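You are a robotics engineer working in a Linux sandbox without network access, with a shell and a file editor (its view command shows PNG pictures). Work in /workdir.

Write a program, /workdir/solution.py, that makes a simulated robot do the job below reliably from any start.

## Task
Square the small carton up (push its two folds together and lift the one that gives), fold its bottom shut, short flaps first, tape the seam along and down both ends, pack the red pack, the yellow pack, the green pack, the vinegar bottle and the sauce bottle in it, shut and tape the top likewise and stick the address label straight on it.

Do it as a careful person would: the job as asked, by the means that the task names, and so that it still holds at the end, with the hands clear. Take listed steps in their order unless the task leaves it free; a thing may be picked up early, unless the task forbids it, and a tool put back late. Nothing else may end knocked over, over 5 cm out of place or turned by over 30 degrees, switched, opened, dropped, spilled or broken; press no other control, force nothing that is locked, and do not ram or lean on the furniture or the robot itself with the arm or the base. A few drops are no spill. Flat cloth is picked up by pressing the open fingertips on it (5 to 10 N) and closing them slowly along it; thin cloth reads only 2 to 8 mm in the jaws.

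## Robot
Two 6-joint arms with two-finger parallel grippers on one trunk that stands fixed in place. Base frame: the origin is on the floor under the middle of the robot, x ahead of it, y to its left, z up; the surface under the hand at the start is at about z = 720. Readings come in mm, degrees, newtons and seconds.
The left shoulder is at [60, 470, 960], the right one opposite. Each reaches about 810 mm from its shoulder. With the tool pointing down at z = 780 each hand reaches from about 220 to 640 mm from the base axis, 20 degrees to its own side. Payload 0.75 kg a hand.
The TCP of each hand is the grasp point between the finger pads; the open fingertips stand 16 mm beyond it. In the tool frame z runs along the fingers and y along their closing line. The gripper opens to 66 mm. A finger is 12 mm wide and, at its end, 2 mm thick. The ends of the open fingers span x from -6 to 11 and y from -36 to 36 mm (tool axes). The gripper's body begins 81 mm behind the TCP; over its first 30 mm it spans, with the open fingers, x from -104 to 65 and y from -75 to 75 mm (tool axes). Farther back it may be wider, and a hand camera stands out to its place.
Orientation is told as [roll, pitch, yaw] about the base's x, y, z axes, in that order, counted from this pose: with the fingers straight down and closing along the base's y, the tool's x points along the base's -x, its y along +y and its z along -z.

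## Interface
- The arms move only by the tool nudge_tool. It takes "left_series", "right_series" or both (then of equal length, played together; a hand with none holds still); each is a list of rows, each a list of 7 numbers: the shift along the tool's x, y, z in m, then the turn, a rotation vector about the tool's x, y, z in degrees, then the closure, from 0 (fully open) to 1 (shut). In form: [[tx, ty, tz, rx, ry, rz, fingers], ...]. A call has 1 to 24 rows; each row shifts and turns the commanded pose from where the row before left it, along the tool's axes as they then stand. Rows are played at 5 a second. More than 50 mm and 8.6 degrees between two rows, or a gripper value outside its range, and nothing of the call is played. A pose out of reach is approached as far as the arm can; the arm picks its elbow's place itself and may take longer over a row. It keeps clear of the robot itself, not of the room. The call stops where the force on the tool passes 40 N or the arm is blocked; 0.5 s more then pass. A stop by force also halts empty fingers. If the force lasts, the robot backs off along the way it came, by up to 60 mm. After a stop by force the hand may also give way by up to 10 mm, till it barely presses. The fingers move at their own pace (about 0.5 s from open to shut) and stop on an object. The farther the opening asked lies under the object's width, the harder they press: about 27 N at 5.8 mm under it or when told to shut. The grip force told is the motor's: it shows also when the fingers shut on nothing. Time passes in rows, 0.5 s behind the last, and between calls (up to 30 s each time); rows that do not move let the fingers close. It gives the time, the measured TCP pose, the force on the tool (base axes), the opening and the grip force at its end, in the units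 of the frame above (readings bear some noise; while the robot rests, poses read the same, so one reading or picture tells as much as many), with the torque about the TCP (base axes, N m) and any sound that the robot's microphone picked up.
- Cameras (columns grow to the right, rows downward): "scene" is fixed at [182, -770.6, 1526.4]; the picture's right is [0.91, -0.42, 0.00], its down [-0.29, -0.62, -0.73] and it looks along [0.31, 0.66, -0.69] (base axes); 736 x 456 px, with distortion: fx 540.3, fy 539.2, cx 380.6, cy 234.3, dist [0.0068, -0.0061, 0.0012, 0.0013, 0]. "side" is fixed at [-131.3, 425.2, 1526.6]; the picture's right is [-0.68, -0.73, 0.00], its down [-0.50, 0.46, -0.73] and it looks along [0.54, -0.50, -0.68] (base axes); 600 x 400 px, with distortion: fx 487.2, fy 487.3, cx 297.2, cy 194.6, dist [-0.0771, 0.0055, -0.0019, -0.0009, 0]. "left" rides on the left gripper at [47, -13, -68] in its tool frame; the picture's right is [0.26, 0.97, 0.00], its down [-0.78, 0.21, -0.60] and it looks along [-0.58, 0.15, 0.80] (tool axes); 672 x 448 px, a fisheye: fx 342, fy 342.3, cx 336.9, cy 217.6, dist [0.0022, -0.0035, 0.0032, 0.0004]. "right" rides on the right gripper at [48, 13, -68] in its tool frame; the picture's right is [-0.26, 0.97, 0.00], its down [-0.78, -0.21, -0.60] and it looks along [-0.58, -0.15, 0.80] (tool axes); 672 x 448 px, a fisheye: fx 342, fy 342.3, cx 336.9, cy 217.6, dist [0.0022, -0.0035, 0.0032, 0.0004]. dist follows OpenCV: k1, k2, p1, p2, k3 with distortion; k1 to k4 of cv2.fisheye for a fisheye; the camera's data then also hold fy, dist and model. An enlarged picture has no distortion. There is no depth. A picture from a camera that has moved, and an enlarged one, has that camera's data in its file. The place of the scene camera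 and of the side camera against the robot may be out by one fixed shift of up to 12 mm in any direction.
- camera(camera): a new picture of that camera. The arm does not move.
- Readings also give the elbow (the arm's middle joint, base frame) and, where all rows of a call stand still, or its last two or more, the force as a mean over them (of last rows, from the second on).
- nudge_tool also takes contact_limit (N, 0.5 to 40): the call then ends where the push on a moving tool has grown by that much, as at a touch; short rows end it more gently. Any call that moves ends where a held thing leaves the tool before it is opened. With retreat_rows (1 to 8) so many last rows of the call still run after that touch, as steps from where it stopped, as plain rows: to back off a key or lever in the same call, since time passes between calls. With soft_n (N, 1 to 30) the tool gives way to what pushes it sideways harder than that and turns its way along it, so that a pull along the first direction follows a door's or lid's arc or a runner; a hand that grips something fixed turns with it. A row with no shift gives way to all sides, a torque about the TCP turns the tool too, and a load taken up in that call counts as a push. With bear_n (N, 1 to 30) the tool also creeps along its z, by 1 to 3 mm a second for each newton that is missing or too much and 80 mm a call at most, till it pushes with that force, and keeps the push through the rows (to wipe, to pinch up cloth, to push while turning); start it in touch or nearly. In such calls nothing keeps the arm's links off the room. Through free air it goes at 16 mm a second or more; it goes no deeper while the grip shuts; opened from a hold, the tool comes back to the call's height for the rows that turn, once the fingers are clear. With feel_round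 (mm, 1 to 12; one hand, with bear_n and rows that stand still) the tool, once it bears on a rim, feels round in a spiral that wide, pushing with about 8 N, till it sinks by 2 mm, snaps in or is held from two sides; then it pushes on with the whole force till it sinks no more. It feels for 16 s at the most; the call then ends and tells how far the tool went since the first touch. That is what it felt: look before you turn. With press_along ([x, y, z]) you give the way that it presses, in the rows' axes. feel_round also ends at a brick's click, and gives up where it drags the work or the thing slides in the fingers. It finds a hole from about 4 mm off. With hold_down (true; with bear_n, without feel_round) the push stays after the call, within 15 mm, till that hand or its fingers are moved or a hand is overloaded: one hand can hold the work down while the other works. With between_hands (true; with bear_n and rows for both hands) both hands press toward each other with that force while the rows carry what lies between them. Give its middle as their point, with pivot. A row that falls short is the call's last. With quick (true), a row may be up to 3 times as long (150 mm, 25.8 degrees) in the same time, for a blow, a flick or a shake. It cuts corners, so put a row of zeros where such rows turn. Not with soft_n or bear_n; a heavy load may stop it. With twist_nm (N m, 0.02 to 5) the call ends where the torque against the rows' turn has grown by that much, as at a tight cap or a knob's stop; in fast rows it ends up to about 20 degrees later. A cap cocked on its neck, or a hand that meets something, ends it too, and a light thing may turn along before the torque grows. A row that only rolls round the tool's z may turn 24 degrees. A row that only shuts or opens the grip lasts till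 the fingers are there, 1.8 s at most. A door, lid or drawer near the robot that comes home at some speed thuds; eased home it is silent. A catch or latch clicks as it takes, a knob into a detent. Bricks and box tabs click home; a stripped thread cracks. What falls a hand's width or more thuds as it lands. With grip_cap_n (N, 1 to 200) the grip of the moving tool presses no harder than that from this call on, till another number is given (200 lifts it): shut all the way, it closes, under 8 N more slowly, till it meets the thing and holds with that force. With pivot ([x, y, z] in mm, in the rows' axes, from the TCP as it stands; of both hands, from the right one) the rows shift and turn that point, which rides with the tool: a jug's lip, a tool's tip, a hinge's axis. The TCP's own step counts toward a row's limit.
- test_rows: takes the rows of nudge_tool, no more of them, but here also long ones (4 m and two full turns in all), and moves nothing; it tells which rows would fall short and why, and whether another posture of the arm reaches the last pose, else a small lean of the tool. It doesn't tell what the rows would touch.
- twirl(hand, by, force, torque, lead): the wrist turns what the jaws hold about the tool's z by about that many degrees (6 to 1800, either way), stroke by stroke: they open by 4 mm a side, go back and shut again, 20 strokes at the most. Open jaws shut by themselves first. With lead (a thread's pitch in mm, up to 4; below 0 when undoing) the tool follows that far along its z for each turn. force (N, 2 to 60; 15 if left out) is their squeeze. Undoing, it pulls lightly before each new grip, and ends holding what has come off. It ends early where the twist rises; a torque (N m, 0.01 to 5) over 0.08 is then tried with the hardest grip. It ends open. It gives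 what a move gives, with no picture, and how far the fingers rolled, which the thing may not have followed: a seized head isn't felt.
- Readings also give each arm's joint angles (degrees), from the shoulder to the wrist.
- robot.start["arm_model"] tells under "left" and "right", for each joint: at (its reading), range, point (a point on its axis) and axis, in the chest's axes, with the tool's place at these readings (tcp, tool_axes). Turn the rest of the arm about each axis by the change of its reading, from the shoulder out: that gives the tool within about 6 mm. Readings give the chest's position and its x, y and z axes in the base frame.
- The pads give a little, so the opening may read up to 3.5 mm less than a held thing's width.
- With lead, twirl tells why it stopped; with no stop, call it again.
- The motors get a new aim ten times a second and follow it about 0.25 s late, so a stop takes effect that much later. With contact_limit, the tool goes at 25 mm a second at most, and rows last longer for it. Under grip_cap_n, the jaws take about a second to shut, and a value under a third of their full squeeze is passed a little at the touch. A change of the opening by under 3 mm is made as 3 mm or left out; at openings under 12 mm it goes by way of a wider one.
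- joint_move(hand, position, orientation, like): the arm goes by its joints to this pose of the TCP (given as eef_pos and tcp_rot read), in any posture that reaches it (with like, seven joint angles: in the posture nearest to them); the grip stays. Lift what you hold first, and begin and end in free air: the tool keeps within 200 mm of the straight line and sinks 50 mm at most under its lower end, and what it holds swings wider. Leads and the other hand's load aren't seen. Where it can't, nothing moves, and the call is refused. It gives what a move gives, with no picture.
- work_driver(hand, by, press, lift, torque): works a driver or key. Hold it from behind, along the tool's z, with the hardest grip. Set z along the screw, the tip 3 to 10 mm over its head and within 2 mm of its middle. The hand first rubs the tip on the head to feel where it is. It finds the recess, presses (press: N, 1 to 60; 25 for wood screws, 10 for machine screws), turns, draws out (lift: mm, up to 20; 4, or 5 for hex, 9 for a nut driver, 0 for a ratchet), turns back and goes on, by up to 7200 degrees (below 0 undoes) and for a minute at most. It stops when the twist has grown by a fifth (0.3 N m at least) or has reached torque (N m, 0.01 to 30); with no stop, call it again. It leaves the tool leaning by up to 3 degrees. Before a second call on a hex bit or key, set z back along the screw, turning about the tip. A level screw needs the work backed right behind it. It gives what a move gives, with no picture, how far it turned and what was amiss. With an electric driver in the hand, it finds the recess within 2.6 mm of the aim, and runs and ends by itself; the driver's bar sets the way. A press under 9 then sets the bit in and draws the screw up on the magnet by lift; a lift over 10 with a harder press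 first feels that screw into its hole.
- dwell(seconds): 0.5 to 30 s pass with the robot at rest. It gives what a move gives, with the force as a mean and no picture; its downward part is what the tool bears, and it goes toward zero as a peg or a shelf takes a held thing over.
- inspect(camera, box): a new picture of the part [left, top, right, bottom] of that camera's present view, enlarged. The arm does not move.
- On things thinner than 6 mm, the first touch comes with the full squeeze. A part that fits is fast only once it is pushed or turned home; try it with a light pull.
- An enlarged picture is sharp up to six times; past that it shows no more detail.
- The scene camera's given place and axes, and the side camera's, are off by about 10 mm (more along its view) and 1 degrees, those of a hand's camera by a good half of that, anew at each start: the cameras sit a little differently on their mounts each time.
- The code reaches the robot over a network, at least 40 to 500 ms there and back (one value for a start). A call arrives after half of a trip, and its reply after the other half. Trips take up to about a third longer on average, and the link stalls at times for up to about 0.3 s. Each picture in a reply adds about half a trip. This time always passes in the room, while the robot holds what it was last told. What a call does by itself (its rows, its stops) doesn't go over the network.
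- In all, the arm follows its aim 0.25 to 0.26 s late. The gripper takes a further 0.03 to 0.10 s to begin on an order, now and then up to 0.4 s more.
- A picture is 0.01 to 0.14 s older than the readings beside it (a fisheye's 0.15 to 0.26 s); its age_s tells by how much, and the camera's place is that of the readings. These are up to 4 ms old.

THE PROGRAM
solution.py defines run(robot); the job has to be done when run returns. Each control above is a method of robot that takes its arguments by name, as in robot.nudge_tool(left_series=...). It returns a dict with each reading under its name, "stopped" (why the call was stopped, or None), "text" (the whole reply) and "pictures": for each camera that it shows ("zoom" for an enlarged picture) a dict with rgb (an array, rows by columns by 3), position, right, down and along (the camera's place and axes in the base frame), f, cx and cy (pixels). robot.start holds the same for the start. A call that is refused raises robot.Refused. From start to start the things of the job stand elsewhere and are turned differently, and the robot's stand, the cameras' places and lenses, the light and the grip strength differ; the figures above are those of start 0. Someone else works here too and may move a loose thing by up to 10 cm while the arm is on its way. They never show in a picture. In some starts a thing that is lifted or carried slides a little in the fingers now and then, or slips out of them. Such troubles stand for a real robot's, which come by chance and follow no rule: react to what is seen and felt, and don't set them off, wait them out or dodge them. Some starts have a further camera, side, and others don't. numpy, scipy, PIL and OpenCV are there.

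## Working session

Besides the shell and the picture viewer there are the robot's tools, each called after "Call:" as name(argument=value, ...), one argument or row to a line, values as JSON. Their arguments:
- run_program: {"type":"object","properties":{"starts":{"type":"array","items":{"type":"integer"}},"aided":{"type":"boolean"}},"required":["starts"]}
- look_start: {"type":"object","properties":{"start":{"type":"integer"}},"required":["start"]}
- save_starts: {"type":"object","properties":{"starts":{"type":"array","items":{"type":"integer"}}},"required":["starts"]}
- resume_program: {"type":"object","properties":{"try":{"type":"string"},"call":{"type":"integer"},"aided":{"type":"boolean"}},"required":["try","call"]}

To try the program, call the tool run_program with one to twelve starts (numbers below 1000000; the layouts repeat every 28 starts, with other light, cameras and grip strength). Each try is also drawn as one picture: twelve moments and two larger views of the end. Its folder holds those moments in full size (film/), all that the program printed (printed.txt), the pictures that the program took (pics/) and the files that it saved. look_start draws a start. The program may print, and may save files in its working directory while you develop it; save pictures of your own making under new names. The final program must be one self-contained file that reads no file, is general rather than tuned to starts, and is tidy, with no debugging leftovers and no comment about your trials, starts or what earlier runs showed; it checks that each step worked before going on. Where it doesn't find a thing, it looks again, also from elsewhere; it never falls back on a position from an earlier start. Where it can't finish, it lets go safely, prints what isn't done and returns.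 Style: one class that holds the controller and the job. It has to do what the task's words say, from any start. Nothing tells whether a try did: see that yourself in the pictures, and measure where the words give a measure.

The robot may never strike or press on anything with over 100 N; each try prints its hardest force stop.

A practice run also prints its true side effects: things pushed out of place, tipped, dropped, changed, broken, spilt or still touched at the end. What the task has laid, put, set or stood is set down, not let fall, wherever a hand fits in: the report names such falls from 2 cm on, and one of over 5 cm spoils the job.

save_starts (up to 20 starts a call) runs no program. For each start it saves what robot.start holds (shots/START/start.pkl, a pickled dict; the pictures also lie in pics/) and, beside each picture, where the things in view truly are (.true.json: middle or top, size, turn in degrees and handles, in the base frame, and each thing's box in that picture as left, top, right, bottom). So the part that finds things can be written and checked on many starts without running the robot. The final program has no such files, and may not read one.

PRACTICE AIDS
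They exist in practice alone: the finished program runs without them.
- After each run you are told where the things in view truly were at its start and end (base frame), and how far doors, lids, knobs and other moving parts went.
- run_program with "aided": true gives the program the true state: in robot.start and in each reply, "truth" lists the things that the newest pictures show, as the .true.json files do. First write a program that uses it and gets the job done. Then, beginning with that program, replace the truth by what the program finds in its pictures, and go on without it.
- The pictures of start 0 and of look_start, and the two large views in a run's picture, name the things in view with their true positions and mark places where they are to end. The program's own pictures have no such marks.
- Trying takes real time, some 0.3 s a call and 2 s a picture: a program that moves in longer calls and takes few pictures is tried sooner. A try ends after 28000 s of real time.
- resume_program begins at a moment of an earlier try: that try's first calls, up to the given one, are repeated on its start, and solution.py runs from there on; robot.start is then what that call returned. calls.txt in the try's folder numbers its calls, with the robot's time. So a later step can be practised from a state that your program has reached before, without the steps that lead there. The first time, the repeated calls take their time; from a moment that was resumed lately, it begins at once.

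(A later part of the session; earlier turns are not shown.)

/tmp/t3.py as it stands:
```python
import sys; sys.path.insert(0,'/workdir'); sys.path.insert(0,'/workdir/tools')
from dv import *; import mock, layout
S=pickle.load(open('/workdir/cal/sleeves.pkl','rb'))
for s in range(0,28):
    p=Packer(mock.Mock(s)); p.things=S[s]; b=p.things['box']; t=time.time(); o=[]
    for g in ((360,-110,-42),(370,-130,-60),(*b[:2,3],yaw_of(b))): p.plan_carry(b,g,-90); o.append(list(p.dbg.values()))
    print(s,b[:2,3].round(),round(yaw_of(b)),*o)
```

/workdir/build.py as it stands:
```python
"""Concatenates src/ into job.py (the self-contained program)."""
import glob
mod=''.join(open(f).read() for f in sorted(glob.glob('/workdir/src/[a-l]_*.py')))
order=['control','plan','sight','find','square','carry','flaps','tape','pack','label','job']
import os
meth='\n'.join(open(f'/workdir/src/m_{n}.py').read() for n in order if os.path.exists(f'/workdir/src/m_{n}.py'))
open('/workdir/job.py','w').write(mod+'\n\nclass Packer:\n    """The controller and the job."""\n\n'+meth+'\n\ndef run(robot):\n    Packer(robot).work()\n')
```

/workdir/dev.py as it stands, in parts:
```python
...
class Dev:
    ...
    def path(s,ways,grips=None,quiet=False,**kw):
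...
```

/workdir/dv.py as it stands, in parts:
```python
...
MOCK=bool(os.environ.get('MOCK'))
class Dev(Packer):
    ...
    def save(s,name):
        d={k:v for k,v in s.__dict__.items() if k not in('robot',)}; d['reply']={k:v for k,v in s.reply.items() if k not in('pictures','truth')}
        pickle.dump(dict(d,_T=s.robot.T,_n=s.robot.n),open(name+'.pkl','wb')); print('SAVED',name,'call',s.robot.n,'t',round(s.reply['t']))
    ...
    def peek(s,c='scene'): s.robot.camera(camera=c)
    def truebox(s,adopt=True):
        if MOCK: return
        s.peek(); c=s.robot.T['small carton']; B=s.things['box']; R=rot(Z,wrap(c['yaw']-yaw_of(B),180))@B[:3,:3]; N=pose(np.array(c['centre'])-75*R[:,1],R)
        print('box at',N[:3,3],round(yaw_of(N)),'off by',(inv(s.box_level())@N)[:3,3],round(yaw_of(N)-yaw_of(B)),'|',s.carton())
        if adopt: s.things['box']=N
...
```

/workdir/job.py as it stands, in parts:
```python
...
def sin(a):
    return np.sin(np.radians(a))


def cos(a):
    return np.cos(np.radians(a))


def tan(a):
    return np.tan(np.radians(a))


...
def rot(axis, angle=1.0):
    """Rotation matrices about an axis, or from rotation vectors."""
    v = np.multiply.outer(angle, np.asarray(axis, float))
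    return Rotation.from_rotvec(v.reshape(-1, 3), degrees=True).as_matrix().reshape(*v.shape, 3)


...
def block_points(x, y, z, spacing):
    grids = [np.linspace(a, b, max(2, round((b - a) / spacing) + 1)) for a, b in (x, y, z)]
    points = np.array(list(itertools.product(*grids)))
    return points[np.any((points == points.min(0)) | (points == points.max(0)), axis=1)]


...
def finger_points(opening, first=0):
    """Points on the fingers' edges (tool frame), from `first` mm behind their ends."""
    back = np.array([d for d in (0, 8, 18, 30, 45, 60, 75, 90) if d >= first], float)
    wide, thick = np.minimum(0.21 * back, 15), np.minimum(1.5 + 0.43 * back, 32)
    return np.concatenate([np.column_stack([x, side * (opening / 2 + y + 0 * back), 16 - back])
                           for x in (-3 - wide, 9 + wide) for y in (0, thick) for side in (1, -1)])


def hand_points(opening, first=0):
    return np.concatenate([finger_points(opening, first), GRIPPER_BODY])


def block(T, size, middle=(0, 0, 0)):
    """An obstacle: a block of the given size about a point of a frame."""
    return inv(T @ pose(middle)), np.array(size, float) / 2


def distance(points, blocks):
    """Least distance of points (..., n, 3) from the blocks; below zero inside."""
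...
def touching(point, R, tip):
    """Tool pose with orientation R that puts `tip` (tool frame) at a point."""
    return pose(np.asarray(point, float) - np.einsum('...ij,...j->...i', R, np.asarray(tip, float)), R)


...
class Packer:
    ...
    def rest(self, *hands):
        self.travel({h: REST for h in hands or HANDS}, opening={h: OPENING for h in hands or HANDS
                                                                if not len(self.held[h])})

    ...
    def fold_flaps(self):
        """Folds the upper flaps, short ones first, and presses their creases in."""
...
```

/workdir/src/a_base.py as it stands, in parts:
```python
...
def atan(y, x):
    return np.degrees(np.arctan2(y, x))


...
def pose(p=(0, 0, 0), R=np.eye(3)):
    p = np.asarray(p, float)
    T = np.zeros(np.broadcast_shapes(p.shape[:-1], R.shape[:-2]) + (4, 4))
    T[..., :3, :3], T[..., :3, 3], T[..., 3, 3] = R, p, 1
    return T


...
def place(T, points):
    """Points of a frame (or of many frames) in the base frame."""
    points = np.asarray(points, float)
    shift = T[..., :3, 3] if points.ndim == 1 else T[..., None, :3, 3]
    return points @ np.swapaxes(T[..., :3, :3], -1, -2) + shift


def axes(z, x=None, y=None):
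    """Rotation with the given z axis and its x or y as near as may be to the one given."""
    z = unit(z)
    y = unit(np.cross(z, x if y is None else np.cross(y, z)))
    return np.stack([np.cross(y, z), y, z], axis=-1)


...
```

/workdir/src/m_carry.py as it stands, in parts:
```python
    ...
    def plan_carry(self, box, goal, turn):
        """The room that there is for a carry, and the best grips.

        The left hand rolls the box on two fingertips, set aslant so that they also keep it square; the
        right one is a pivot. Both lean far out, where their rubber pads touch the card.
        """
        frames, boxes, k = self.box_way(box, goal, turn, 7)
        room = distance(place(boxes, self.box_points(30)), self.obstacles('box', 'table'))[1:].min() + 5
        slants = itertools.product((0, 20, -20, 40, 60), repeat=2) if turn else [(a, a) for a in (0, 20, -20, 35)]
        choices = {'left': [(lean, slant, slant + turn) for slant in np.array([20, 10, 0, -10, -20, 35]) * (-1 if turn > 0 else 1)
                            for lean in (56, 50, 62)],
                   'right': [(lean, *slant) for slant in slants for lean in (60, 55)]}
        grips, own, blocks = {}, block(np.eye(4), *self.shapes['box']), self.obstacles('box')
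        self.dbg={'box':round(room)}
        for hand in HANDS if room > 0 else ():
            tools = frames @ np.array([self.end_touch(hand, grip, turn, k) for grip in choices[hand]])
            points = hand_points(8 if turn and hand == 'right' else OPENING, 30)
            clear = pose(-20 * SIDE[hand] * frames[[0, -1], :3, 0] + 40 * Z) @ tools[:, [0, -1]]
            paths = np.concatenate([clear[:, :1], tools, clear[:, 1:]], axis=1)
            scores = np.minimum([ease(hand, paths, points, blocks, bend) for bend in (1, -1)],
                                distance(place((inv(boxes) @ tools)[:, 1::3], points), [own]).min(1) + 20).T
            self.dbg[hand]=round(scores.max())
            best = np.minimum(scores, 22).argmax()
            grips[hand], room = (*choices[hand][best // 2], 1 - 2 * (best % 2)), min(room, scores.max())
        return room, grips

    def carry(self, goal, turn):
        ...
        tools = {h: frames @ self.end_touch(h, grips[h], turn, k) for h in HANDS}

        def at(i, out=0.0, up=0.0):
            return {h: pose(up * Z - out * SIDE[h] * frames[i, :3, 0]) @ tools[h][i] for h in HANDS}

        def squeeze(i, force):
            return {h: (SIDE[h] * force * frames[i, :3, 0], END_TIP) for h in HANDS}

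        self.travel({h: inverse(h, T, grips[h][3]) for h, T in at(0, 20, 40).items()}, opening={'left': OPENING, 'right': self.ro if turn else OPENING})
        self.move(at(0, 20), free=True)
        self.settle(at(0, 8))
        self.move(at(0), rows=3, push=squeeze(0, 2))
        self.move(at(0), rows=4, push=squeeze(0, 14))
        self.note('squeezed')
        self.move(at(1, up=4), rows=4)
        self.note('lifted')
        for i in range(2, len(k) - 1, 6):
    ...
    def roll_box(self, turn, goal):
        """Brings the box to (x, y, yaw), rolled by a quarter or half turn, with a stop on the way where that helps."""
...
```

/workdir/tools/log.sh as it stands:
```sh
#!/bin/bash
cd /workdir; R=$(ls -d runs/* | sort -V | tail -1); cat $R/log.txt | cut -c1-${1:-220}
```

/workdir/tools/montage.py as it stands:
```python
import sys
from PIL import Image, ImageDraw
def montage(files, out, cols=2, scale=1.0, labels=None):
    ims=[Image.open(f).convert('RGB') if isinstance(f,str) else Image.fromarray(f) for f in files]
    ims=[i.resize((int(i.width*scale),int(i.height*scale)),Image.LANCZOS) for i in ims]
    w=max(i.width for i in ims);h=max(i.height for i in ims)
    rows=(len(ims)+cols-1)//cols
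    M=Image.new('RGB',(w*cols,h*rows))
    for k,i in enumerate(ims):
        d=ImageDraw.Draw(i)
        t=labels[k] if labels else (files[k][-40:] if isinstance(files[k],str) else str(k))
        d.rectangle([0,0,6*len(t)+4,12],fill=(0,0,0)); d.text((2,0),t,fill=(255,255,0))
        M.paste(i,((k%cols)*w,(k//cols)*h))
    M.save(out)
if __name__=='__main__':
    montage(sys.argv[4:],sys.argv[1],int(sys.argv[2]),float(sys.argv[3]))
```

Call:
resume_program(
  try="065_start13",
  call=72,
  aided=true,
)

```text
start 13: the program ran to its end; ended at 408 s after 177 calls; force stops 0; side effects: none; picture: runs/071_start13/film.png
truly, at the start (base frame, mm): small carton middle [396.0, 50.0, 722.0], turned -91.0 degrees; red pack middle [400.0, 326.0, 782.0], turned 91.0 degrees; small carton inside top [334.0, 52.0, 798.0], turned -91.0 degrees; yellow pack middle [325.0, 320.0, 782.0], turned 94.0 degrees; green pack middle [250.0, 314.0, 782.0], turned 97.0 degrees; vinegar bottle middle [363.0, 418.0, 772.0], turned 94.0 degrees; sauce bottle middle [273.0, 411.0, 772.0], turned 94.0 degrees; address label middle [442.0, -327.0, 795.0], turned -86.0 degrees; small carton front bottom flap middle [289.0, 53.0, 722.0], turned to 0.0 degrees (shut 90.0, open 0.0); small carton left bottom flap middle [294.0, 88.0, 728.0], turned to 0.0 degrees (shut 90.0, open 0.0); small carton back bottom flap middle [286.0, -97.0, 731.0], turned to 0.0 degrees (shut 90.0, open 0.0); small carton left wall middle [396.0, 85.0, 728.0], turned to 2.0 degrees (shut 90.0, open 0.0); small carton back wall middle [392.0, -100.0, 731.0], turned to 178.0 degrees (shut 90.0, open 0.0); small carton right bottom flap middle [289.0, -132.0, 724.0], turned to -0.0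 degrees (shut 90.0, open 0.0); sampler tray middle [322.0, 360.0, 727.0], turned 94.0 degrees; small carton right wall middle [391.0, -135.0, 724.0], turned to 2.0 degrees (shut 90.0, open 0.0)
truly, at the end (base frame, mm): small carton middle [403.0, -128.0, 722.0], turned -89.0 degrees; red pack middle [400.0, 326.0, 782.0], turned 91.0 degrees; yellow pack middle [325.0, 320.0, 782.0], turned 94.0 degrees; green pack middle [250.0, 314.0, 782.0], turned 97.0 degrees; vinegar bottle middle [363.0, 418.0, 772.0], turned 94.0 degrees; sauce bottle middle [273.0, 411.0, 772.0], turned 94.0 degrees; address label middle [442.0, -327.0, 795.0], turned -86.0 degrees; small carton right bottom flap middle [303.0, -240.0, 799.0], turned to -0.0 degrees (shut 90.0, open 0.0); small carton back bottom flap middle [296.0, -126.0, 875.0], turned to 0.0 degrees (shut 90.0, open 0.0); small carton right wall middle [405.0, -238.0, 799.0], turned to 91.6 degrees (shut 90.0, open 0.0); small carton back wall middle [403.0, -124.0, 875.0], turned to 88.4 degrees (shut 90.0, open 0.0); label feeder middle [468.0, -325.0, 757.0], turned -86.0 degrees; sampler tray middle [322.0, 360.0, 727.0], turned 94.0 degrees; small carton right top flap middle [508.0, -235.0, 799.0], turned to -0.0 degrees (shut 90.0, open 0.0); small carton back top flap middle [509.0, -121.0, 875.0], turned to 0.1 degrees (shut 90.0, open 0.0); red tape gun middle [492.0, -480.0, 749.0], turned 11.0 degrees
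truly, parts that move: small carton front bottom flap turns from 90 (shut) to 0 (open) degrees: 0 at the start, 0 to 0.2 on the way, 0.2 at the end; small carton left bottom flap turns from 90 (shut) to 0 (open) degrees: 0 at the start, 0 to 0 on the way, 0 at the end; small carton back bottom flap turns from 90 (shut) to 0 (open) degrees: 0 at the start, 0 to 0 on the way, 0 at the end; small carton left wall turns from 90 (shut) to 0 (open) degrees: 2 at the start, 2 to 92.6 on the way, 91.6 at the end; small carton back wall turns from 90 (shut) to 0 (open) degrees: 178 at the start, 87.4 to 178 on the way, 88.4 at the end; small carton right bottom flap turns from 90 (shut) to 0 (open) degrees: -0 at the start, -0 to -0 on the way, -0 at the end; small carton right wall turns from 90 (shut) to 0 (open) degrees: 2 at the start, 2 to 92.6 on the way, 91.6 at the end; small carton right top flap turns from 90 (shut) to 0 (open) degrees: -0 at the start, -0 to -0 on the way, -0 at the end
```

```bash
cd /workdir && tools/log.sh
```

```text
carry [ 385. -100.  -62.] -90 9 {'left': (65, 30, -60, -1), 'right': (57, 0, 0, 1)}
    2 lw:88 rw:88 c[357, -102, 796] -83 23
    8 lw:88 rw:88 c[334, -116, 846] -75 45
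    20 lw:88 rw:88 c[319, -139, 892] -61 90
    down lw:90 rw:90 c[318, -139, 869] -61 90
[ 40.7  21.5 120.9 -57.2 -52.8  94.2]
box at [ 384.2 -102.8  864. ] -62 off by [ 2.1 -2.   0. ] 0 | rw:90 c[318, -138, 864] -62 90
carry [ 400. -120.  -85.] 90 9 {'left': (65, -60, 30, -1), 'right': (57, 0, 0, 1)}
    2 lw:90 rw:90 c[327, -136, 870] -67 68
    8 lw:90 rw:90 c[346, -129, 842] -74 45
    20 lw:90 rw:90 c[407, -121, 745] -86 1
    down lw:90 rw:90 c[407, -122, 723] -86 1
[ 48.5  28.6 119.4 -34.9 -39.9 -14. ]
box at [ 406. -121.  797.] -86 off by [ 1.5  5.9 -1. ] -1 | rw:90 c[406, -121, 722] -86 0
carry [ 385. -100.  -62.] -90 9 {'left': (65, 30, -60, -1), 'right': (57, 0, 0, 1)}
    2 lw:86 rw:86 c[371, -121, 797] -79 23
    8 lw:86 rw:86 c[341, -126, 845] -72 45
    20 lw:88 rw:88 c[319, -139, 890] -61 90
    down lw:90 rw:90 c[319, -139, 867] -61 90
[ 40.6  22.1 120.7 -57.3 -53.6  94.2]
box at [ 385.2 -100.8  864. ] -62 off by [ 0.8 -0.2  0. ] 0 | rw:90 c[319, -136, 864] -62 90
carry [ 400. -120.  -85.] 90 9 {'left': (65, -60, 30, -1), 'right': (57, 0, 0, 1)}
    2 lw:88 rw:88 c[326, -131, 873] -67 67
    8 lw:88 rw:88 c[344, -123, 843] -73 45
    20 lw:92 rw:92 c[409, -124, 743] -87 1
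    down lw:93 rw:93 c[407, -125, 722] -87 0
[ 48.3  27.9 119.5 -35.2 -39.6 -13. ]
box at [ 408. -125.  797.] -87 off by [ 5.7  7.5 -1. ] -2 | rw:92 c[408, -125, 722] -87 0
carry [ 385. -100.  -62.] -90 9 {'left': (57, 30, -60, -1), 'right': (57, 0, 0, 1)}
    2 lw:84 rw:84 c[370, -120, 796] -78 23
    8 lw:83 rw:83 c[340, -123, 846] -72 45
    20 lw:85 rw:85 c[314, -136, 893] -60 90
    down lw:86 rw:86 c[315, -136, 869] -60 90
[ 38.2  22.8 115.  -72.2 -54.3 106.1]
box at [383.  -95.5 864. ] -60 off by [-4.9  0.3  0. ] 2 | rw:85 c[318, -133, 864] -60 90
carry [ 400. -120.  -85.] 90 9 {'left': (57, -60, 30, -1), 'right': (57, 0, 0, 1)}
    2 lw:87 rw:87 c[323, -129, 871] -65 68
    8 lw:87 rw:87 c[343, -122, 841] -72 45
    20 lw:89 rw:89 c[406, -121, 742] -87 2
    down lw:89 rw:89 c[406, -121, 723] -86 1
[ 51.5  24.9 118.3 -30.2 -27.4 -15. ]
box at [ 405. -119.  797.] -87 off by [-0.6  5.1 -1. ] -2 | rw:89 c[405, -119, 722] -87 0
carry [ 385. -100.  -62.] -90 9 {'left': (65, 45, -45, -1), 'right': (57, 0, -30, 1)}
    2 lw:87 rw:87 c[371, -117, 797] -79 23
    8 lw:87 rw:87 c[342, -125, 845] -73 45
    20 lw:89 rw:89 c[320, -140, 891] -60 90
    down lw:90 rw:90 c[320, -141, 869] -61 90
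[ 42.9  18.6 121.1 -56.3 -44.   82.2]
box at [ 387.2 -103.8  864. ] -62 off by [4.4 0.2 0. ] 0 | rw:90 c[321, -139, 864] -62 90
carry [ 400. -120.  -85.] 90 9 {'left': (65, -45, 45, -1), 'right': (57, -30, 0, 1)}
    2 lw:88 rw:88 c[326, -135, 871] -67 67
    8 lw:90 rw:90 c[343, -128, 842] -74 45
    20 lw:90 rw:90 c[400, -124, 741] -88 2
    down lw:92 rw:92 c[402, -128, 723] -89 1
[ 50.5  29.8 121.2 -22.6 -45.3 -37.1]
box at [ 403. -128.  797.] -89 off by [ 8.2  2.3 -1. ] -4 | rw:92 c[403, -128, 722] -89 0
```

```bash
cd /workdir && python3 - <<'E'
s=open('src/m_carry.py').read()
a=s.index("        slants = itertools.product"); b=s.index("        grips, own, blocks")
s=s[:a]+"""        slants = itertools.product((0, -30, 25), repeat=2) if turn else [(a, a) for a in (0, 20, -20, 35)]
        choices = {'left': [(lean, slant - turn / 2, slant + turn / 2) for lean in (65, 58)
                            for slant in (-15, 0, -30, 15, -45)],
                   'right': [(lean, *slant) for slant in slants for lean in (58, 64, 54)]}
"""+s[b:]
s=s.replace("self.ro if turn","0 if turn").replace("hand_points(8 if turn","hand_points(0 if turn")
s=s.replace("The left hand rolls the box on two fingertips, set aslant so that they also keep it square; the\n        right one is a pivot. Both lean far out, where their rubber pads touch the card.","The left hand rolls the box on two fingertips, set aslant so that they also keep it square; the\n        right one is a pivot. Both lean far out, where their rubber pads touch the card. A grip is the\n        lean, the slant at the beginning and at the end, and the wrist's bend.")
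open('src/m_carry.py','w').write(s)
E
python3 build.py; python3 /tmp/t3.py | awk '{printf "%s%s", $0, (NR%2?"   |   ":"\n")}'
cat > solution.py <<'E'
import sys; sys.path.insert(0,'/workdir')
from dv import *
@guard
def run(robot):
    import os
    st=os.getcwd().split('start')[-1] if not MOCK else 13
    p=Dev(robot,f'/workdir/runs/065_start{st}/s2.pkl')
    if MOCK: p.robot.r.aim=dict(p.aim)
    p.roll_box(-90,np.array([360,-110,-42.])); p.rest(); p.truebox(); p.save('s3')
    p.fold_flaps(); p.rest(); p.truebox(); p.save('s4')
    p.peek('side')
E
python3 mock.py 13 | tail -5
```

```text
0 [ 387. -210.] -87 [30, 34, 30] [30, 41, 40] [30, 33, 40]   |   1 [ 397. -113.] -101 [17, 42, 40] [17, 45, 42] [17, 33, 44]
2 [ 426. -180.] -86 [14, 36, 42] [14, 45, 44] [14, 36, 44]   |   3 [ 402. -144.] -95 [47, 42, 35] [47, 45, 40] [47, 31, 40]
4 [ 349. -167.] -92 [10, 36, 40] [15, 45, 42] [15, 45, 42]   |   5 [ 439. -172.] -83 [19, 36, 32] [19, 44, 32] [18, 35, 32]
6 [ 483. -138.] -79 [54, 36, 28] [69, 45, 29] [50, 36, 29]   |   7 [ 429. -128.] -64 [47, 27, 28] [47, 39, 28] [47, 39, 28]
8 [ 454. -200.] -73 [5, 8, 33] [30, 8, 33] [57, 20, 33]   |   9 [410. -81.] -101 [29, 42, 40] [24, 42, 42] [31, 15, 42]
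10 [ 365. -173.] -90 [13, 36, 42] [13, 45, 42] [13, 43, 44]   |   11 [ 399. -163.] -93 [27, 42, 31] [27, 45, 40] [27, 38, 40]
12 [ 460. -211.] -68 [50, 25, 28] [53, 21, 28] [53, 21, 28]   |   13 [ 393. -100.] -91 [34, 42, 28] [31, 45, 36] [51, 42, 36]
14 [371. -89.] -109 [18, 42, 42] [18, 45, 44] [14, 14, 44]   |   15 [ 522. -136.] -66 [15, 26, 29] [15, 27, 29] [-3]
16 [ 491. -145.] -83 [16, 36, 40] [16, 45, 41] [14, 32, 41]   |   17 [ 363. -104.] -95 [22, 42, 40] [22, 45, 42] [24, 45, 44]
18 [ 463. -185.] -85 [54, 36, 28] [60, 45, 28] [59, 27, 28]   |   19 [ 335. -183.] -89 [-6] [1, 42, 42] [4, 35, 44]
20 [ 502. -123.] -83 [54, 39, 40] [54, 45, 40] [36, 33, 40]   |   21 [ 366. -237.] -93 [26, 36, 40] [33, 25, 42] [31, 27, 44]
22 [ 383. -226.] -83 [28, 27, 42] [33, 16, 43] [41, 27, 44]   |   23 [ 432. -248.] -67 [37, 17, 28] [37, 11, 28] [37, 11, 28]
24 [ 365. -119.] -95 [27, 42, 40] [27, 45, 42] [26, 45, 44]   |   25 [360. -55.] -90 [2, 42, 39] [-4] [31, 45, 40]
26 [ 379. -232.] -81 [22, 26, 37] [28, 21, 40] [34, 26, 40]   |   27 [ 424. -162.] -90 [31, 40, 42] [31, 45, 44] [31, 36, 44]
75 t106 l e[-0.9 -2.5  7.7] F[0 0 0] r e[ 0.8 -1.2  6.8] F[0 0 0] | lw:2 rw:2 c[396, 50, 722] -91 0
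60 t107 l e[-0.6 -1.3  7.8] F[0 0 0] r e[ 0.8 -1.2  6.8] F[0 0 0] | lw:2 rw:2 c[396, 50, 722] -91 0
45 t108 l e[0.3 1.3 7.8] F[0 0 0] r e[ 0.8 -1.2  6.8] F[0 0 0] | lw:2 rw:2 c[396, 50, 722] -91 0
SAVED s4 call 157 t 112
start 13 calls 85 pics 1 t 112
```

Call:
resume_program(
  try="065_start13",
  call=72,
  aided=true,
)

```text
start 13: the program ran to its end; ended at 238 s after 83 calls; force stops 0; side effects: none; picture: runs/072_start13/film.png
truly, at the start (base frame, mm): small carton middle [396.0, 50.0, 722.0], turned -91.0 degrees; red pack middle [400.0, 326.0, 782.0], turned 91.0 degrees; small carton inside top [334.0, 52.0, 798.0], turned -91.0 degrees; yellow pack middle [325.0, 320.0, 782.0], turned 94.0 degrees; green pack middle [250.0, 314.0, 782.0], turned 97.0 degrees; vinegar bottle middle [363.0, 418.0, 772.0], turned 94.0 degrees; sauce bottle middle [273.0, 411.0, 772.0], turned 94.0 degrees; address label middle [442.0, -327.0, 795.0], turned -86.0 degrees; small carton front bottom flap middle [289.0, 53.0, 722.0], turned to 0.0 degrees (shut 90.0, open 0.0); small carton left bottom flap middle [294.0, 88.0, 728.0], turned to 0.0 degrees (shut 90.0, open 0.0); small carton back bottom flap middle [286.0, -97.0, 731.0], turned to 0.0 degrees (shut 90.0, open 0.0); small carton left wall middle [396.0, 85.0, 728.0], turned to 2.0 degrees (shut 90.0, open 0.0); small carton back wall middle [392.0, -100.0, 731.0], turned to 178.0 degrees (shut 90.0, open 0.0); small carton right bottom flap middle [289.0, -132.0, 724.0], turned to -0.0 degrees (shut 90.0, open 0.0); sampler tray middle [322.0, 360.0, 727.0], turned 94.0 degrees; small carton right wall middle [391.0, -135.0, 724.0], turned to 2.0 degrees (shut 90.0, open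 0.0)
truly, at the end (base frame, mm): small carton middle [353.0, -137.0, 864.0], turned -39.0 degrees; red pack middle [400.0, 326.0, 782.0], turned 91.0 degrees; small carton inside top [402.0, -77.0, 926.0], turned -39.0 degrees; yellow pack middle [325.0, 320.0, 782.0], turned 94.0 degrees; green pack middle [250.0, 314.0, 782.0], turned 97.0 degrees; vinegar bottle middle [363.0, 418.0, 772.0], turned 94.0 degrees; sauce bottle middle [273.0, 411.0, 772.0], turned 94.0 degrees; address label middle [442.0, -327.0, 795.0], turned -86.0 degrees; small carton front bottom flap middle [363.0, -125.0, 967.0], turned to 22.9 degrees (shut 90.0, open 0.0); small carton right bottom flap middle [459.0, -124.0, 932.0], turned to 84.2 degrees (shut 90.0, open 0.0); small carton right wall middle [489.0, -148.0, 864.0], turned to 90.1 degrees (shut 90.0, open 0.0); sampler tray middle [322.0, 360.0, 727.0], turned 94.0 degrees; small carton left bottom flap middle [345.0, -30.0, 932.0], turned to 84.6 degrees (shut 90.0, open 0.0); small carton back bottom flap middle [438.0, -32.0, 965.0], turned to 29.7 degrees (shut 90.0, open 0.0); label feeder middle [468.0, -325.0, 757.0], turned -86.0 degrees; small carton front top flap middle [353.0, -137.0, 758.0], turned to -0.2 degrees (shut 90.0, open 0.0)
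truly, parts that move: small carton front bottom flap turns from 90 (shut) to 0 (open) degrees: 0 at the start, 0 to 47.4 on the way, 22.9 at the end; small carton left bottom flap turns from 90 (shut) to 0 (open) degrees: 0 at the start, 0 to 104.3 on the way, 84.6 at the end; small carton back bottom flap turns from 90 (shut) to 0 (open) degrees: 0 at the start, -0.4 to 69.3 on the way, 29.7 at the end; small carton left wall turns from 90 (shut) to 0 (open) degrees: 2 at the start, 2 to 95 on the way, 90.1 at the end; small carton back wall turns from 90 (shut) to 0 (open) degrees: 178 at the start, 85 to 178 on the way, 89.9 at the end; small carton right bottom flap turns from 90 (shut) to 0 (open) degrees: -0 at the start, -0 to 104.7 on the way, 84.2 at the end; small carton right wall turns from 90 (shut) to 0 (open) degrees: 2 at the start, 2 to 95 on the way, 90.1 at the end; small carton right top flap turns from 90 (shut) to 0 (open) degrees: -0 at the start, -0 to -0 on the way, -0 at the end
```

```bash
cd /workdir && tools/log.sh
```

```text
carry [ 360. -110.  -42.] -90 28 {'left': (65, 30.0, -60.0, np.int64(-1)), 'right': (54, 0, 0, np.int64(1))}
squeezed t130 l e[-1.   0.3  1.5] F[-17  -4  -2] r e[ 0.7 -2.2  3.9] F[16  2  2] | lw:90 rw:90 c[393, -99, 722] -90 0
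lifted t131 l e[-3.1  5.8 -0.4] F[-9  5  4] r e[-1.5 -3.8  1.3] F[12  3  1] | lw:88 rw:88 c[390, -96, 740] -90 2
2 t133 l e[-3.1  1.8 -7. ] F[-9  3 -4] r e[-2.  -1.3  1.3] F[11 -4  0] | lw:93 rw:93 c[353, -114, 795] -80 23
8 t135 l e[-1.9  0.2 -5.8] F[-7  2 -4] r e[-1.   0.   2.6] F[11 -4 -1] | lw:93 rw:93 c[326, -135, 845] -67 45
14 t136 l e[-0.1  1.3 -2.8] F[-10   0   1] r e[1.5 2.3 5.5] F[ 9 -4  0] | lw:93 rw:93 c[315, -157, 881] -55 68
20 t138 l e[-0.   4.3 -2.8] F[-9  0  2] r e[1.5 2.8 4.6] F[ 8 -6  0] | lw:94 rw:94 c[317, -173, 892] -43 90
down t140 l e[-1.   4.2 -4.8] F[-14   2   2] r e[-0.4  2.8  2.7] F[12  1  2] | lw:95 rw:95 c[318, -173, 868] -43 90
box at [ 363.2 -115.3  864. ] -42 off by [ 5.9 -1.8  0. ] 0 | rw:91 c[313, -171, 864] -42 90
SAVED s3 call 94 t 152
20 t165 l e[ 0.2 -1.1  0.8] F[-11   2  -1] r e[-2.5 -0.9  0.5] F[7 6 1] | lbf:23 lw:88 rbf:21 rw:88 c[309, -169, 864] -43 90
44 t169 l e[-0.  -2.   0.2] F[-10   2   1] r e[-2.2 -0.5  1.7] F[6 7 3] | lbf:45 lw:88 rbf:42 rw:88 c[308, -168, 864] -43 90
75 t172 l e[ 0.  -2.9  1.5] F[-6  1  4] r e[-4.1 -0.2  1.9] F[1 1 5] | lbf:71 lw:88 rbf:72 rw:88 c[308, -168, 864] -43 90
98 t175 l e[-0.3 -1.5  0.1] F[ 2 -2  4] r e[-5.5  0.5  0.3] F[0 1 5] | lbf:94 lw:88 rbf:96 rw:88 c[308, -168, 864] -43 90
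('roll', 5, -2) t189 l e[-0.9 -0.5 -4.1] F[-2  0  3] r e[-2.7  1.1 -4.9] F[-1  0 10] | lbf:98 lw:88 rbf:105 rw:88 c[308, -167, 864] -43 90
('roll', 45, 0) t195 l e[ 1.4  6.4 -4.9] F[-1  1  2] r e[-6.4  7.1 -1.7] F[-1 -5 16] | fbf:14 lbf:99 lw:88 rbf:96 rw:88 c[314, -156, 864] -45 90
('roll', 65, 3) t198 l e[ 1.5  7.1 -5.4] F[-2  1  2] r e[-8.5  6.4  0.1] F[-1 -3 16] | fbf:37 lbf:99 lw:89 rbf:92 rw:89 c[316, -154, 864] -46 90
   STOP stopped in row 4 (right hand): the held thing left the tool; the commanded pose is now the measured one
('roll', 85, 6) t202 l e[  3.1  14.7 -11.8] F[-3  2  0] r e[0. 0. 0.] F[ 2 -1  4] | fbf:47 lbf:104 lw:87 rbf:90 rw:87 c[325, -154, 864] -41 91
left off t204 l e[ 3.8 10.   1. ] F[ 0  0 -3] r e[-0.8 -0.3  2.6] F[-1 -3  4] | fbf:44 lbf:88 lw:88 rbf:87 rw:88 c[325, -153, 864] -41 91
('far', 7, 7, 3) t214 l e[ 2.9 -0.4  8. ] F[ 0  2 13] r e[ 0.9 -0.   3.4] F[ 0 -1  5] | bbf:19 fbf:43 lbf:88 lw:88 rbf:86 rw:88 c[327, -153, 864] -41 91
('far', 16, 24, 3) t214 l e[-0.4 -9.2  0. ] F[ 8 -1 11] r e[ 0.9 -0.   3.5] F[ 1 -1  6] | bbf:33 fbf:43 lbf:87 lw:89 rbf:86 rw:89 c[328, -152, 864] -41 91
('far', 25, 38, 2) t216 l e[ -3.4 -11.   -6.3] F[2 0 9] r e[0.3 0.1 3.6] F[ 0 -2  4] | bbf:44 fbf:41 lbf:86 lw:90 rbf:86 rw:90 c[329, -151, 864] -41 91
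('far', 34, 48, 2) t216 l e[ -2.9  -8.3 -10.5] F[3 0 8] r e[0.3 0.1 3.5] F[ 0 -2  3] | bbf:52 fbf:38 lbf:87 lw:90 rbf:87 rw:90 c[331, -149, 864] -40 91
('far', 43, 57, 2) t218 l e[ -2.5  -6.1 -12.2] F[ 4 -1  6] r e[0.4 0.1 3.4] F[ 0 -2  4] | bbf:59 fbf:38 lbf:88 lw:90 rbf:88 rw:90 c[331, -149, 864] -40 91
both t220 l e[-13.9 -14.6 -32.2] F[-7  2  7] r e[-0.6  0.3  3. ] F[ 0 -1  3] | bbf:33 fbf:34 lbf:86 lw:90 rbf:86 rw:90 c[333, -145, 864] -40 90
out t225 l e[-13.5 -14.  -31.7] F[-4  0  8] r e[2.1 3.  1.7] F[ 1  1 -2] | bbf:30 fbf:23 lbf:85 lw:90 rbf:84 rw:90 c[334, -145, 864] -40 90
66 t226 l e[-13.3 -15.5 -26. ] F[-7 -1 14] r e[2.3 2.8 3.3] F[ 0  1 -2] | bbf:30 fbf:23 lbf:84 lw:90 rbf:84 rw:90 c[335, -143, 864] -39 90
75 t228 l e[-13.5 -17.3 -18.4] F[-1 -5 23] r e[2.4 2.8 3.7] F[ 0  1 -2] | bbf:30 fbf:23 lbf:84 lw:90 rbf:84 rw:90 c[336, -142, 864] -39 90
88 t229 l e[-13.4 -21.4  -6.6] F[-2 -5 29] r e[2.  2.7 3.8] F[ 1  1 -1] | bbf:30 fbf:23 lbf:85 lw:90 rbf:84 rw:90 c[335, -145, 864] -40 90
75 t231 l e[ -4.5   3.5 -10.1] F[-2  2  0] r e[2.1 2.7 4.3] F[ 1  2 -2] | bbf:30 fbf:23 lbf:85 lw:90 rbf:84 rw:90 c[356, -134, 867] -39 91
60 t232 l e[ -4.8   2.7 -16. ] F[-2  1 -2] r e[2.4 2.6 5. ] F[ 1  1 -1] | bbf:30 fbf:23 lbf:85 lw:90 rbf:84 rw:90 c[353, -137, 864] -39 90
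45 t234 l e[ -3.8   5.4 -24.4] F[ 0  0 -3] r e[2.4 2.5 5.5] F[ 2  2 -1] | bbf:30 fbf:23 lbf:85 lw:90 rbf:84 rw:90 c[353, -137, 864] -39 90
box at [400.2 -78.7 864. ] -39 off by [ 3.1 51.9  0. ] 3 | bbf:30 fbf:23 lbf:85 lw:90 rbf:84 rw:90 c[353, -137, 864] -39 90
SAVED s4 call 154 t 238
```

```bash
cd /workdir && cat > /tmp/t4.py <<'E'
import sys; sys.path.insert(0,'/workdir')
from dv import *
def flap(side,a): # side -1 near, +1 far
    return block(pose((0,75*side,68),rot(X,side*a)),(216,3,75),(0,0,37.5))
dense=np.concatenate([finger_points(66),block_points((-22,22),(-77,77),(-102,-75),8),block_points((-104,-58),(-23,23),(-140,-97),8),block_points((42,65),(-26,26),(-98,-66),8),block_points((20,45),(-26,26),(-100,-80),8),block_points((-60,-20),(-20,20),(-125,-100),8)])
res=[]
for lean in (20,25):
  for flip in (1,-1):
    for side in (-15,-10,-5,0,5,10,15):
      for w in (20,30,40,50):
        R=rot(X,side)@axes(-Z+X*tan(lean),y=X*flip); tip=(3,34*flip,16)
        T=touching((52,w,60),R,tip); P=place(T,dense)
        near=min(distance(P,[flap(-1,a)]) for a in range(0,51,5)); far=distance(P,[flap(1,0)])
        res.append((round(min(near,far+2),1),lean,flip,side,w,round(near),round(far),R[:,0].round(1)))
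for r in sorted(res,key=lambda r:-r[0])[:14]: print(*r)
E
python3 /tmp/t4.py
```

```text
3.3 20 -1 -5 40 4 1 [ 0.  -1.   0.1]
3.0 25 1 -5 40 6 1 [ 0.   1.  -0.1]
2.9 20 1 -5 40 14 1 [ 0.   1.  -0.1]
2.8 20 -1 -10 30 5 1 [ 0.  -1.   0.2]
2.2 20 1 0 30 4 0 [0. 1. 0.]
1.8 20 1 0 40 4 0 [0. 1. 0.]
1.6 25 1 -5 20 4 0 [ 0.   1.  -0.1]
1.5 20 1 -5 20 12 -1 [ 0.   1.  -0.1]
1.4 20 -1 -15 20 5 -1 [ 0.  -1.   0.3]
1.2 20 1 0 20 4 -1 [0. 1. 0.]
0.8 20 1 -10 30 22 -1 [ 0.   1.  -0.2]
0.8 20 1 0 50 6 -1 [0. 1. 0.]
0.8 25 -1 -15 50 21 -1 [ 0.  -1.   0.3]
0.7 20 1 -10 40 24 -1 [ 0.   1.  -0.2]
```

```bash
cd /workdir && python3 tools/montage.py view/m.png 3 0.7 $(ls runs/072_start13/film/*.png | sed -n '5p;6p;7p;8p;9p;10p')
```

```text
(no output)
```

View /workdir/view/m.png

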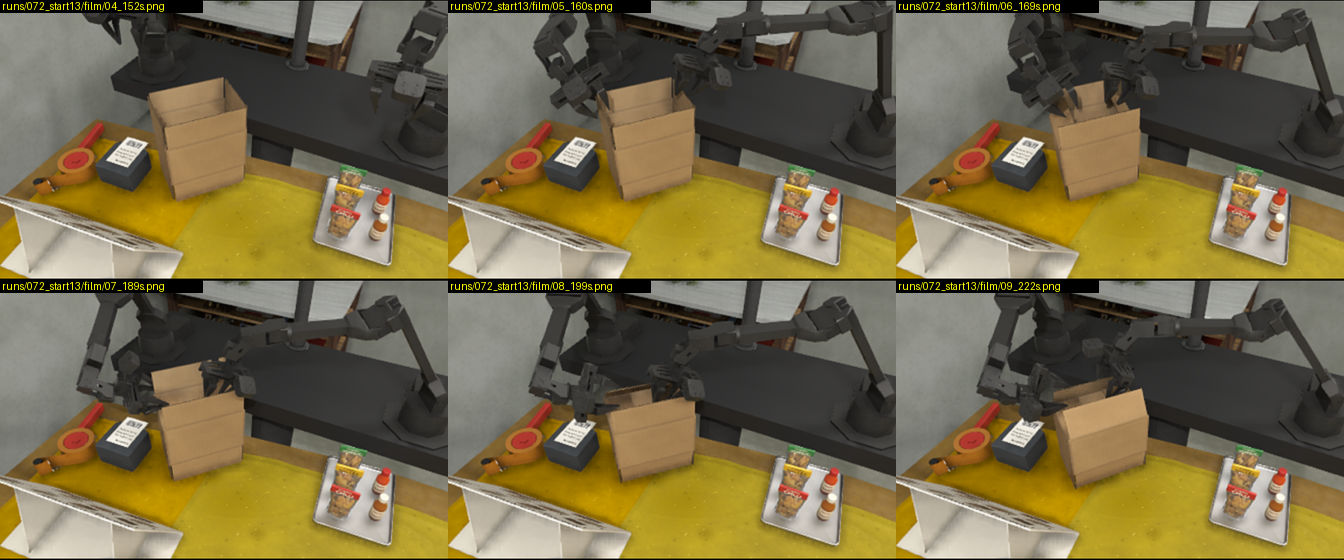

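```bash
cd /workdir && cat > /tmp/t4.py <<'E'
import sys; sys.path.insert(0,'/workdir')
from dv import *
def flap(side,a,t=60): # thick outward
    return block(pose((0,75*side,68),rot(X,side*a)),(216,t,75),(0,side*(t/2-1.5),37.5))
dense=np.concatenate([finger_points(66),block_points((-22,22),(-77,77),(-102,-75),8),block_points((-104,-58),(-23,23),(-140,-97),8),block_points((42,65),(-26,26),(-98,-66),8),block_points((20,45),(-26,26),(-100,-80),8),block_points((-60,-20),(-20,20),(-125,-100),8)])
res=[]
for lean in (15,20,25):
  for flip in (1,-1):
   best=[]
   for yaw in (-20,-10,0,10,20):
    for side in range(-25,26,5):
      for w in range(-20,61,5):
        R=rot(X,side)@rot(Z,yaw)@axes(-Z+X*tan(lean),y=X*flip); tip=(3,34*flip,16)
        T=touching((50,w,60),R,tip); P=place(T,dense)
        near=min(distance(P,[flap(-1,a,20)]) for a in range(0,46,9)); far=distance(P,[flap(1,0)])
        best.append((round(min(near,far+2),1),lean,flip,yaw,side,w,round(near),round(far)))
   for r in sorted(best,key=lambda r:-r[0])[:3]: print(*r)
E
python3 /tmp/t4.py
```

```text
3.5 15 1 0 0 10 6 1
3.0 15 1 0 -10 -5 3 1
2.3 15 1 0 5 15 2 2
5.4 15 -1 0 0 45 5 4
5.2 15 -1 0 -5 35 6 3
3.4 15 -1 0 5 50 3 4
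1.7 20 1 0 0 10 2 2
1.6 20 1 -10 0 -5 2 1
1.5 20 1 0 0 5 1 6
3.9 20 -1 0 0 45 4 4
3.4 20 -1 0 5 50 3 3
2.4 20 -1 0 10 55 2 2
1.1 25 1 0 -10 -5 1 1
1.1 25 1 0 -5 5 1 -1
0.8 25 1 -10 -10 -20 1 2
2.3 25 -1 0 5 50 4 0
2.1 25 -1 0 10 55 3 0
0.6 25 -1 0 15 60 1 -1
```

```bash
cd /workdir && cat > /tmp/t5.py <<'E'
import sys; sys.path.insert(0,'/workdir'); sys.path.insert(0,'/workdir/tools')
from dv import *
def straddle(roll,g,w,pitch=30,u=75):
    y=cos(roll)*-Y+sin(roll)*np.array([-sin(pitch),0,cos(pitch)])
    R=axes((-cos(pitch),0,-sin(pitch)),y=y)
    return touching((u,-w,63.),R,(3,-g/2-1,16))
d=np.arange(0,90,.5)
def finger(g,side):
    return np.concatenate([np.column_stack([x,side*(g/2+y+0*d),16-d]) for x in (-2-.2*d,3+0*d,8.3+.2*d) for y in (0,1.5+.43*d)])
for roll,g,w in ((38,66,46),(50,66,46),(60,66,46),(70,66,44),(78,63,40),(84,56,35),(88,47,30),(90,38,25),(90,30,20),(90,24,18),(90,20,16),(90,44,16),(90,50,16)):
    T=straddle(roll,g,w); o=[]
    for side in (1,-1):
        P=place(T,finger(g,side)); P=P[P[:,0]<108]; a=P[:,1]+75; b=P[:,2]-68; r=np.hypot(a,b); ang=atan(a,b)+side*86/r
        ok=r<75; k=np.flatnonzero(ok)[(side*ang[ok]).argmax()] if ok.any() else 0
        o+=[round(ang[k]),round(r[k]),round(P[k,0])]
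    P=place(T,finger(g,-1)); k=np.abs(P[:,0]-110)<.5
    print(roll,g,w,'outer pushes to',o[:3],'inner limit',o[3:],'z at hinge',P[k,2].min().round(1),'tip',P[P[:,0]<78,2].min().round(1))
E
python3 /tmp/t5.py
```

```text
38 66 46 outer pushes to [-9, 75, 101] inner limit [52, 46, 108] z at hinge 63.1 tip 59.1
50 66 46 outer pushes to [0, 75, 91] inner limit [55, 46, 108] z at hinge 62.8 tip 59.7
60 66 46 outer pushes to [7, 75, 82] inner limit [59, 46, 108] z at hinge 63.1 tip 60.3
70 66 44 outer pushes to [17, 75, 74] inner limit [58, 21, 108] z at hinge 63.8 tip 61.0
78 63 40 outer pushes to [29, 57, 43] inner limit [58, 25, 108] z at hinge 64.7 tip 61.6
84 56 35 outer pushes to [43, 59, 46] inner limit [61, 30, 108] z at hinge 65.6 tip 62.1
88 47 30 outer pushes to [54, 61, 51] inner limit [63, 35, 108] z at hinge 66.2 tip 62.4
90 38 25 outer pushes to [64, 62, 56] inner limit [66, 40, 108] z at hinge 66.7 tip 62.6
90 30 20 outer pushes to [71, 64, 60] inner limit [68, 45, 108] z at hinge 66.7 tip 62.6
90 24 18 outer pushes to [76, 64, 62] inner limit [69, 47, 108] z at hinge 66.7 tip 62.6
90 20 16 outer pushes to [80, 65, 65] inner limit [70, 48, 108] z at hinge 66.7 tip 62.6
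90 44 16 outer pushes to [63, 72, 53] inner limit [70, 48, 108] z at hinge 66.7 tip 62.6
90 50 16 outer pushes to [58, 71, 50] inner limit [70, 48, 108] z at hinge 66.7 tip 62.6
```

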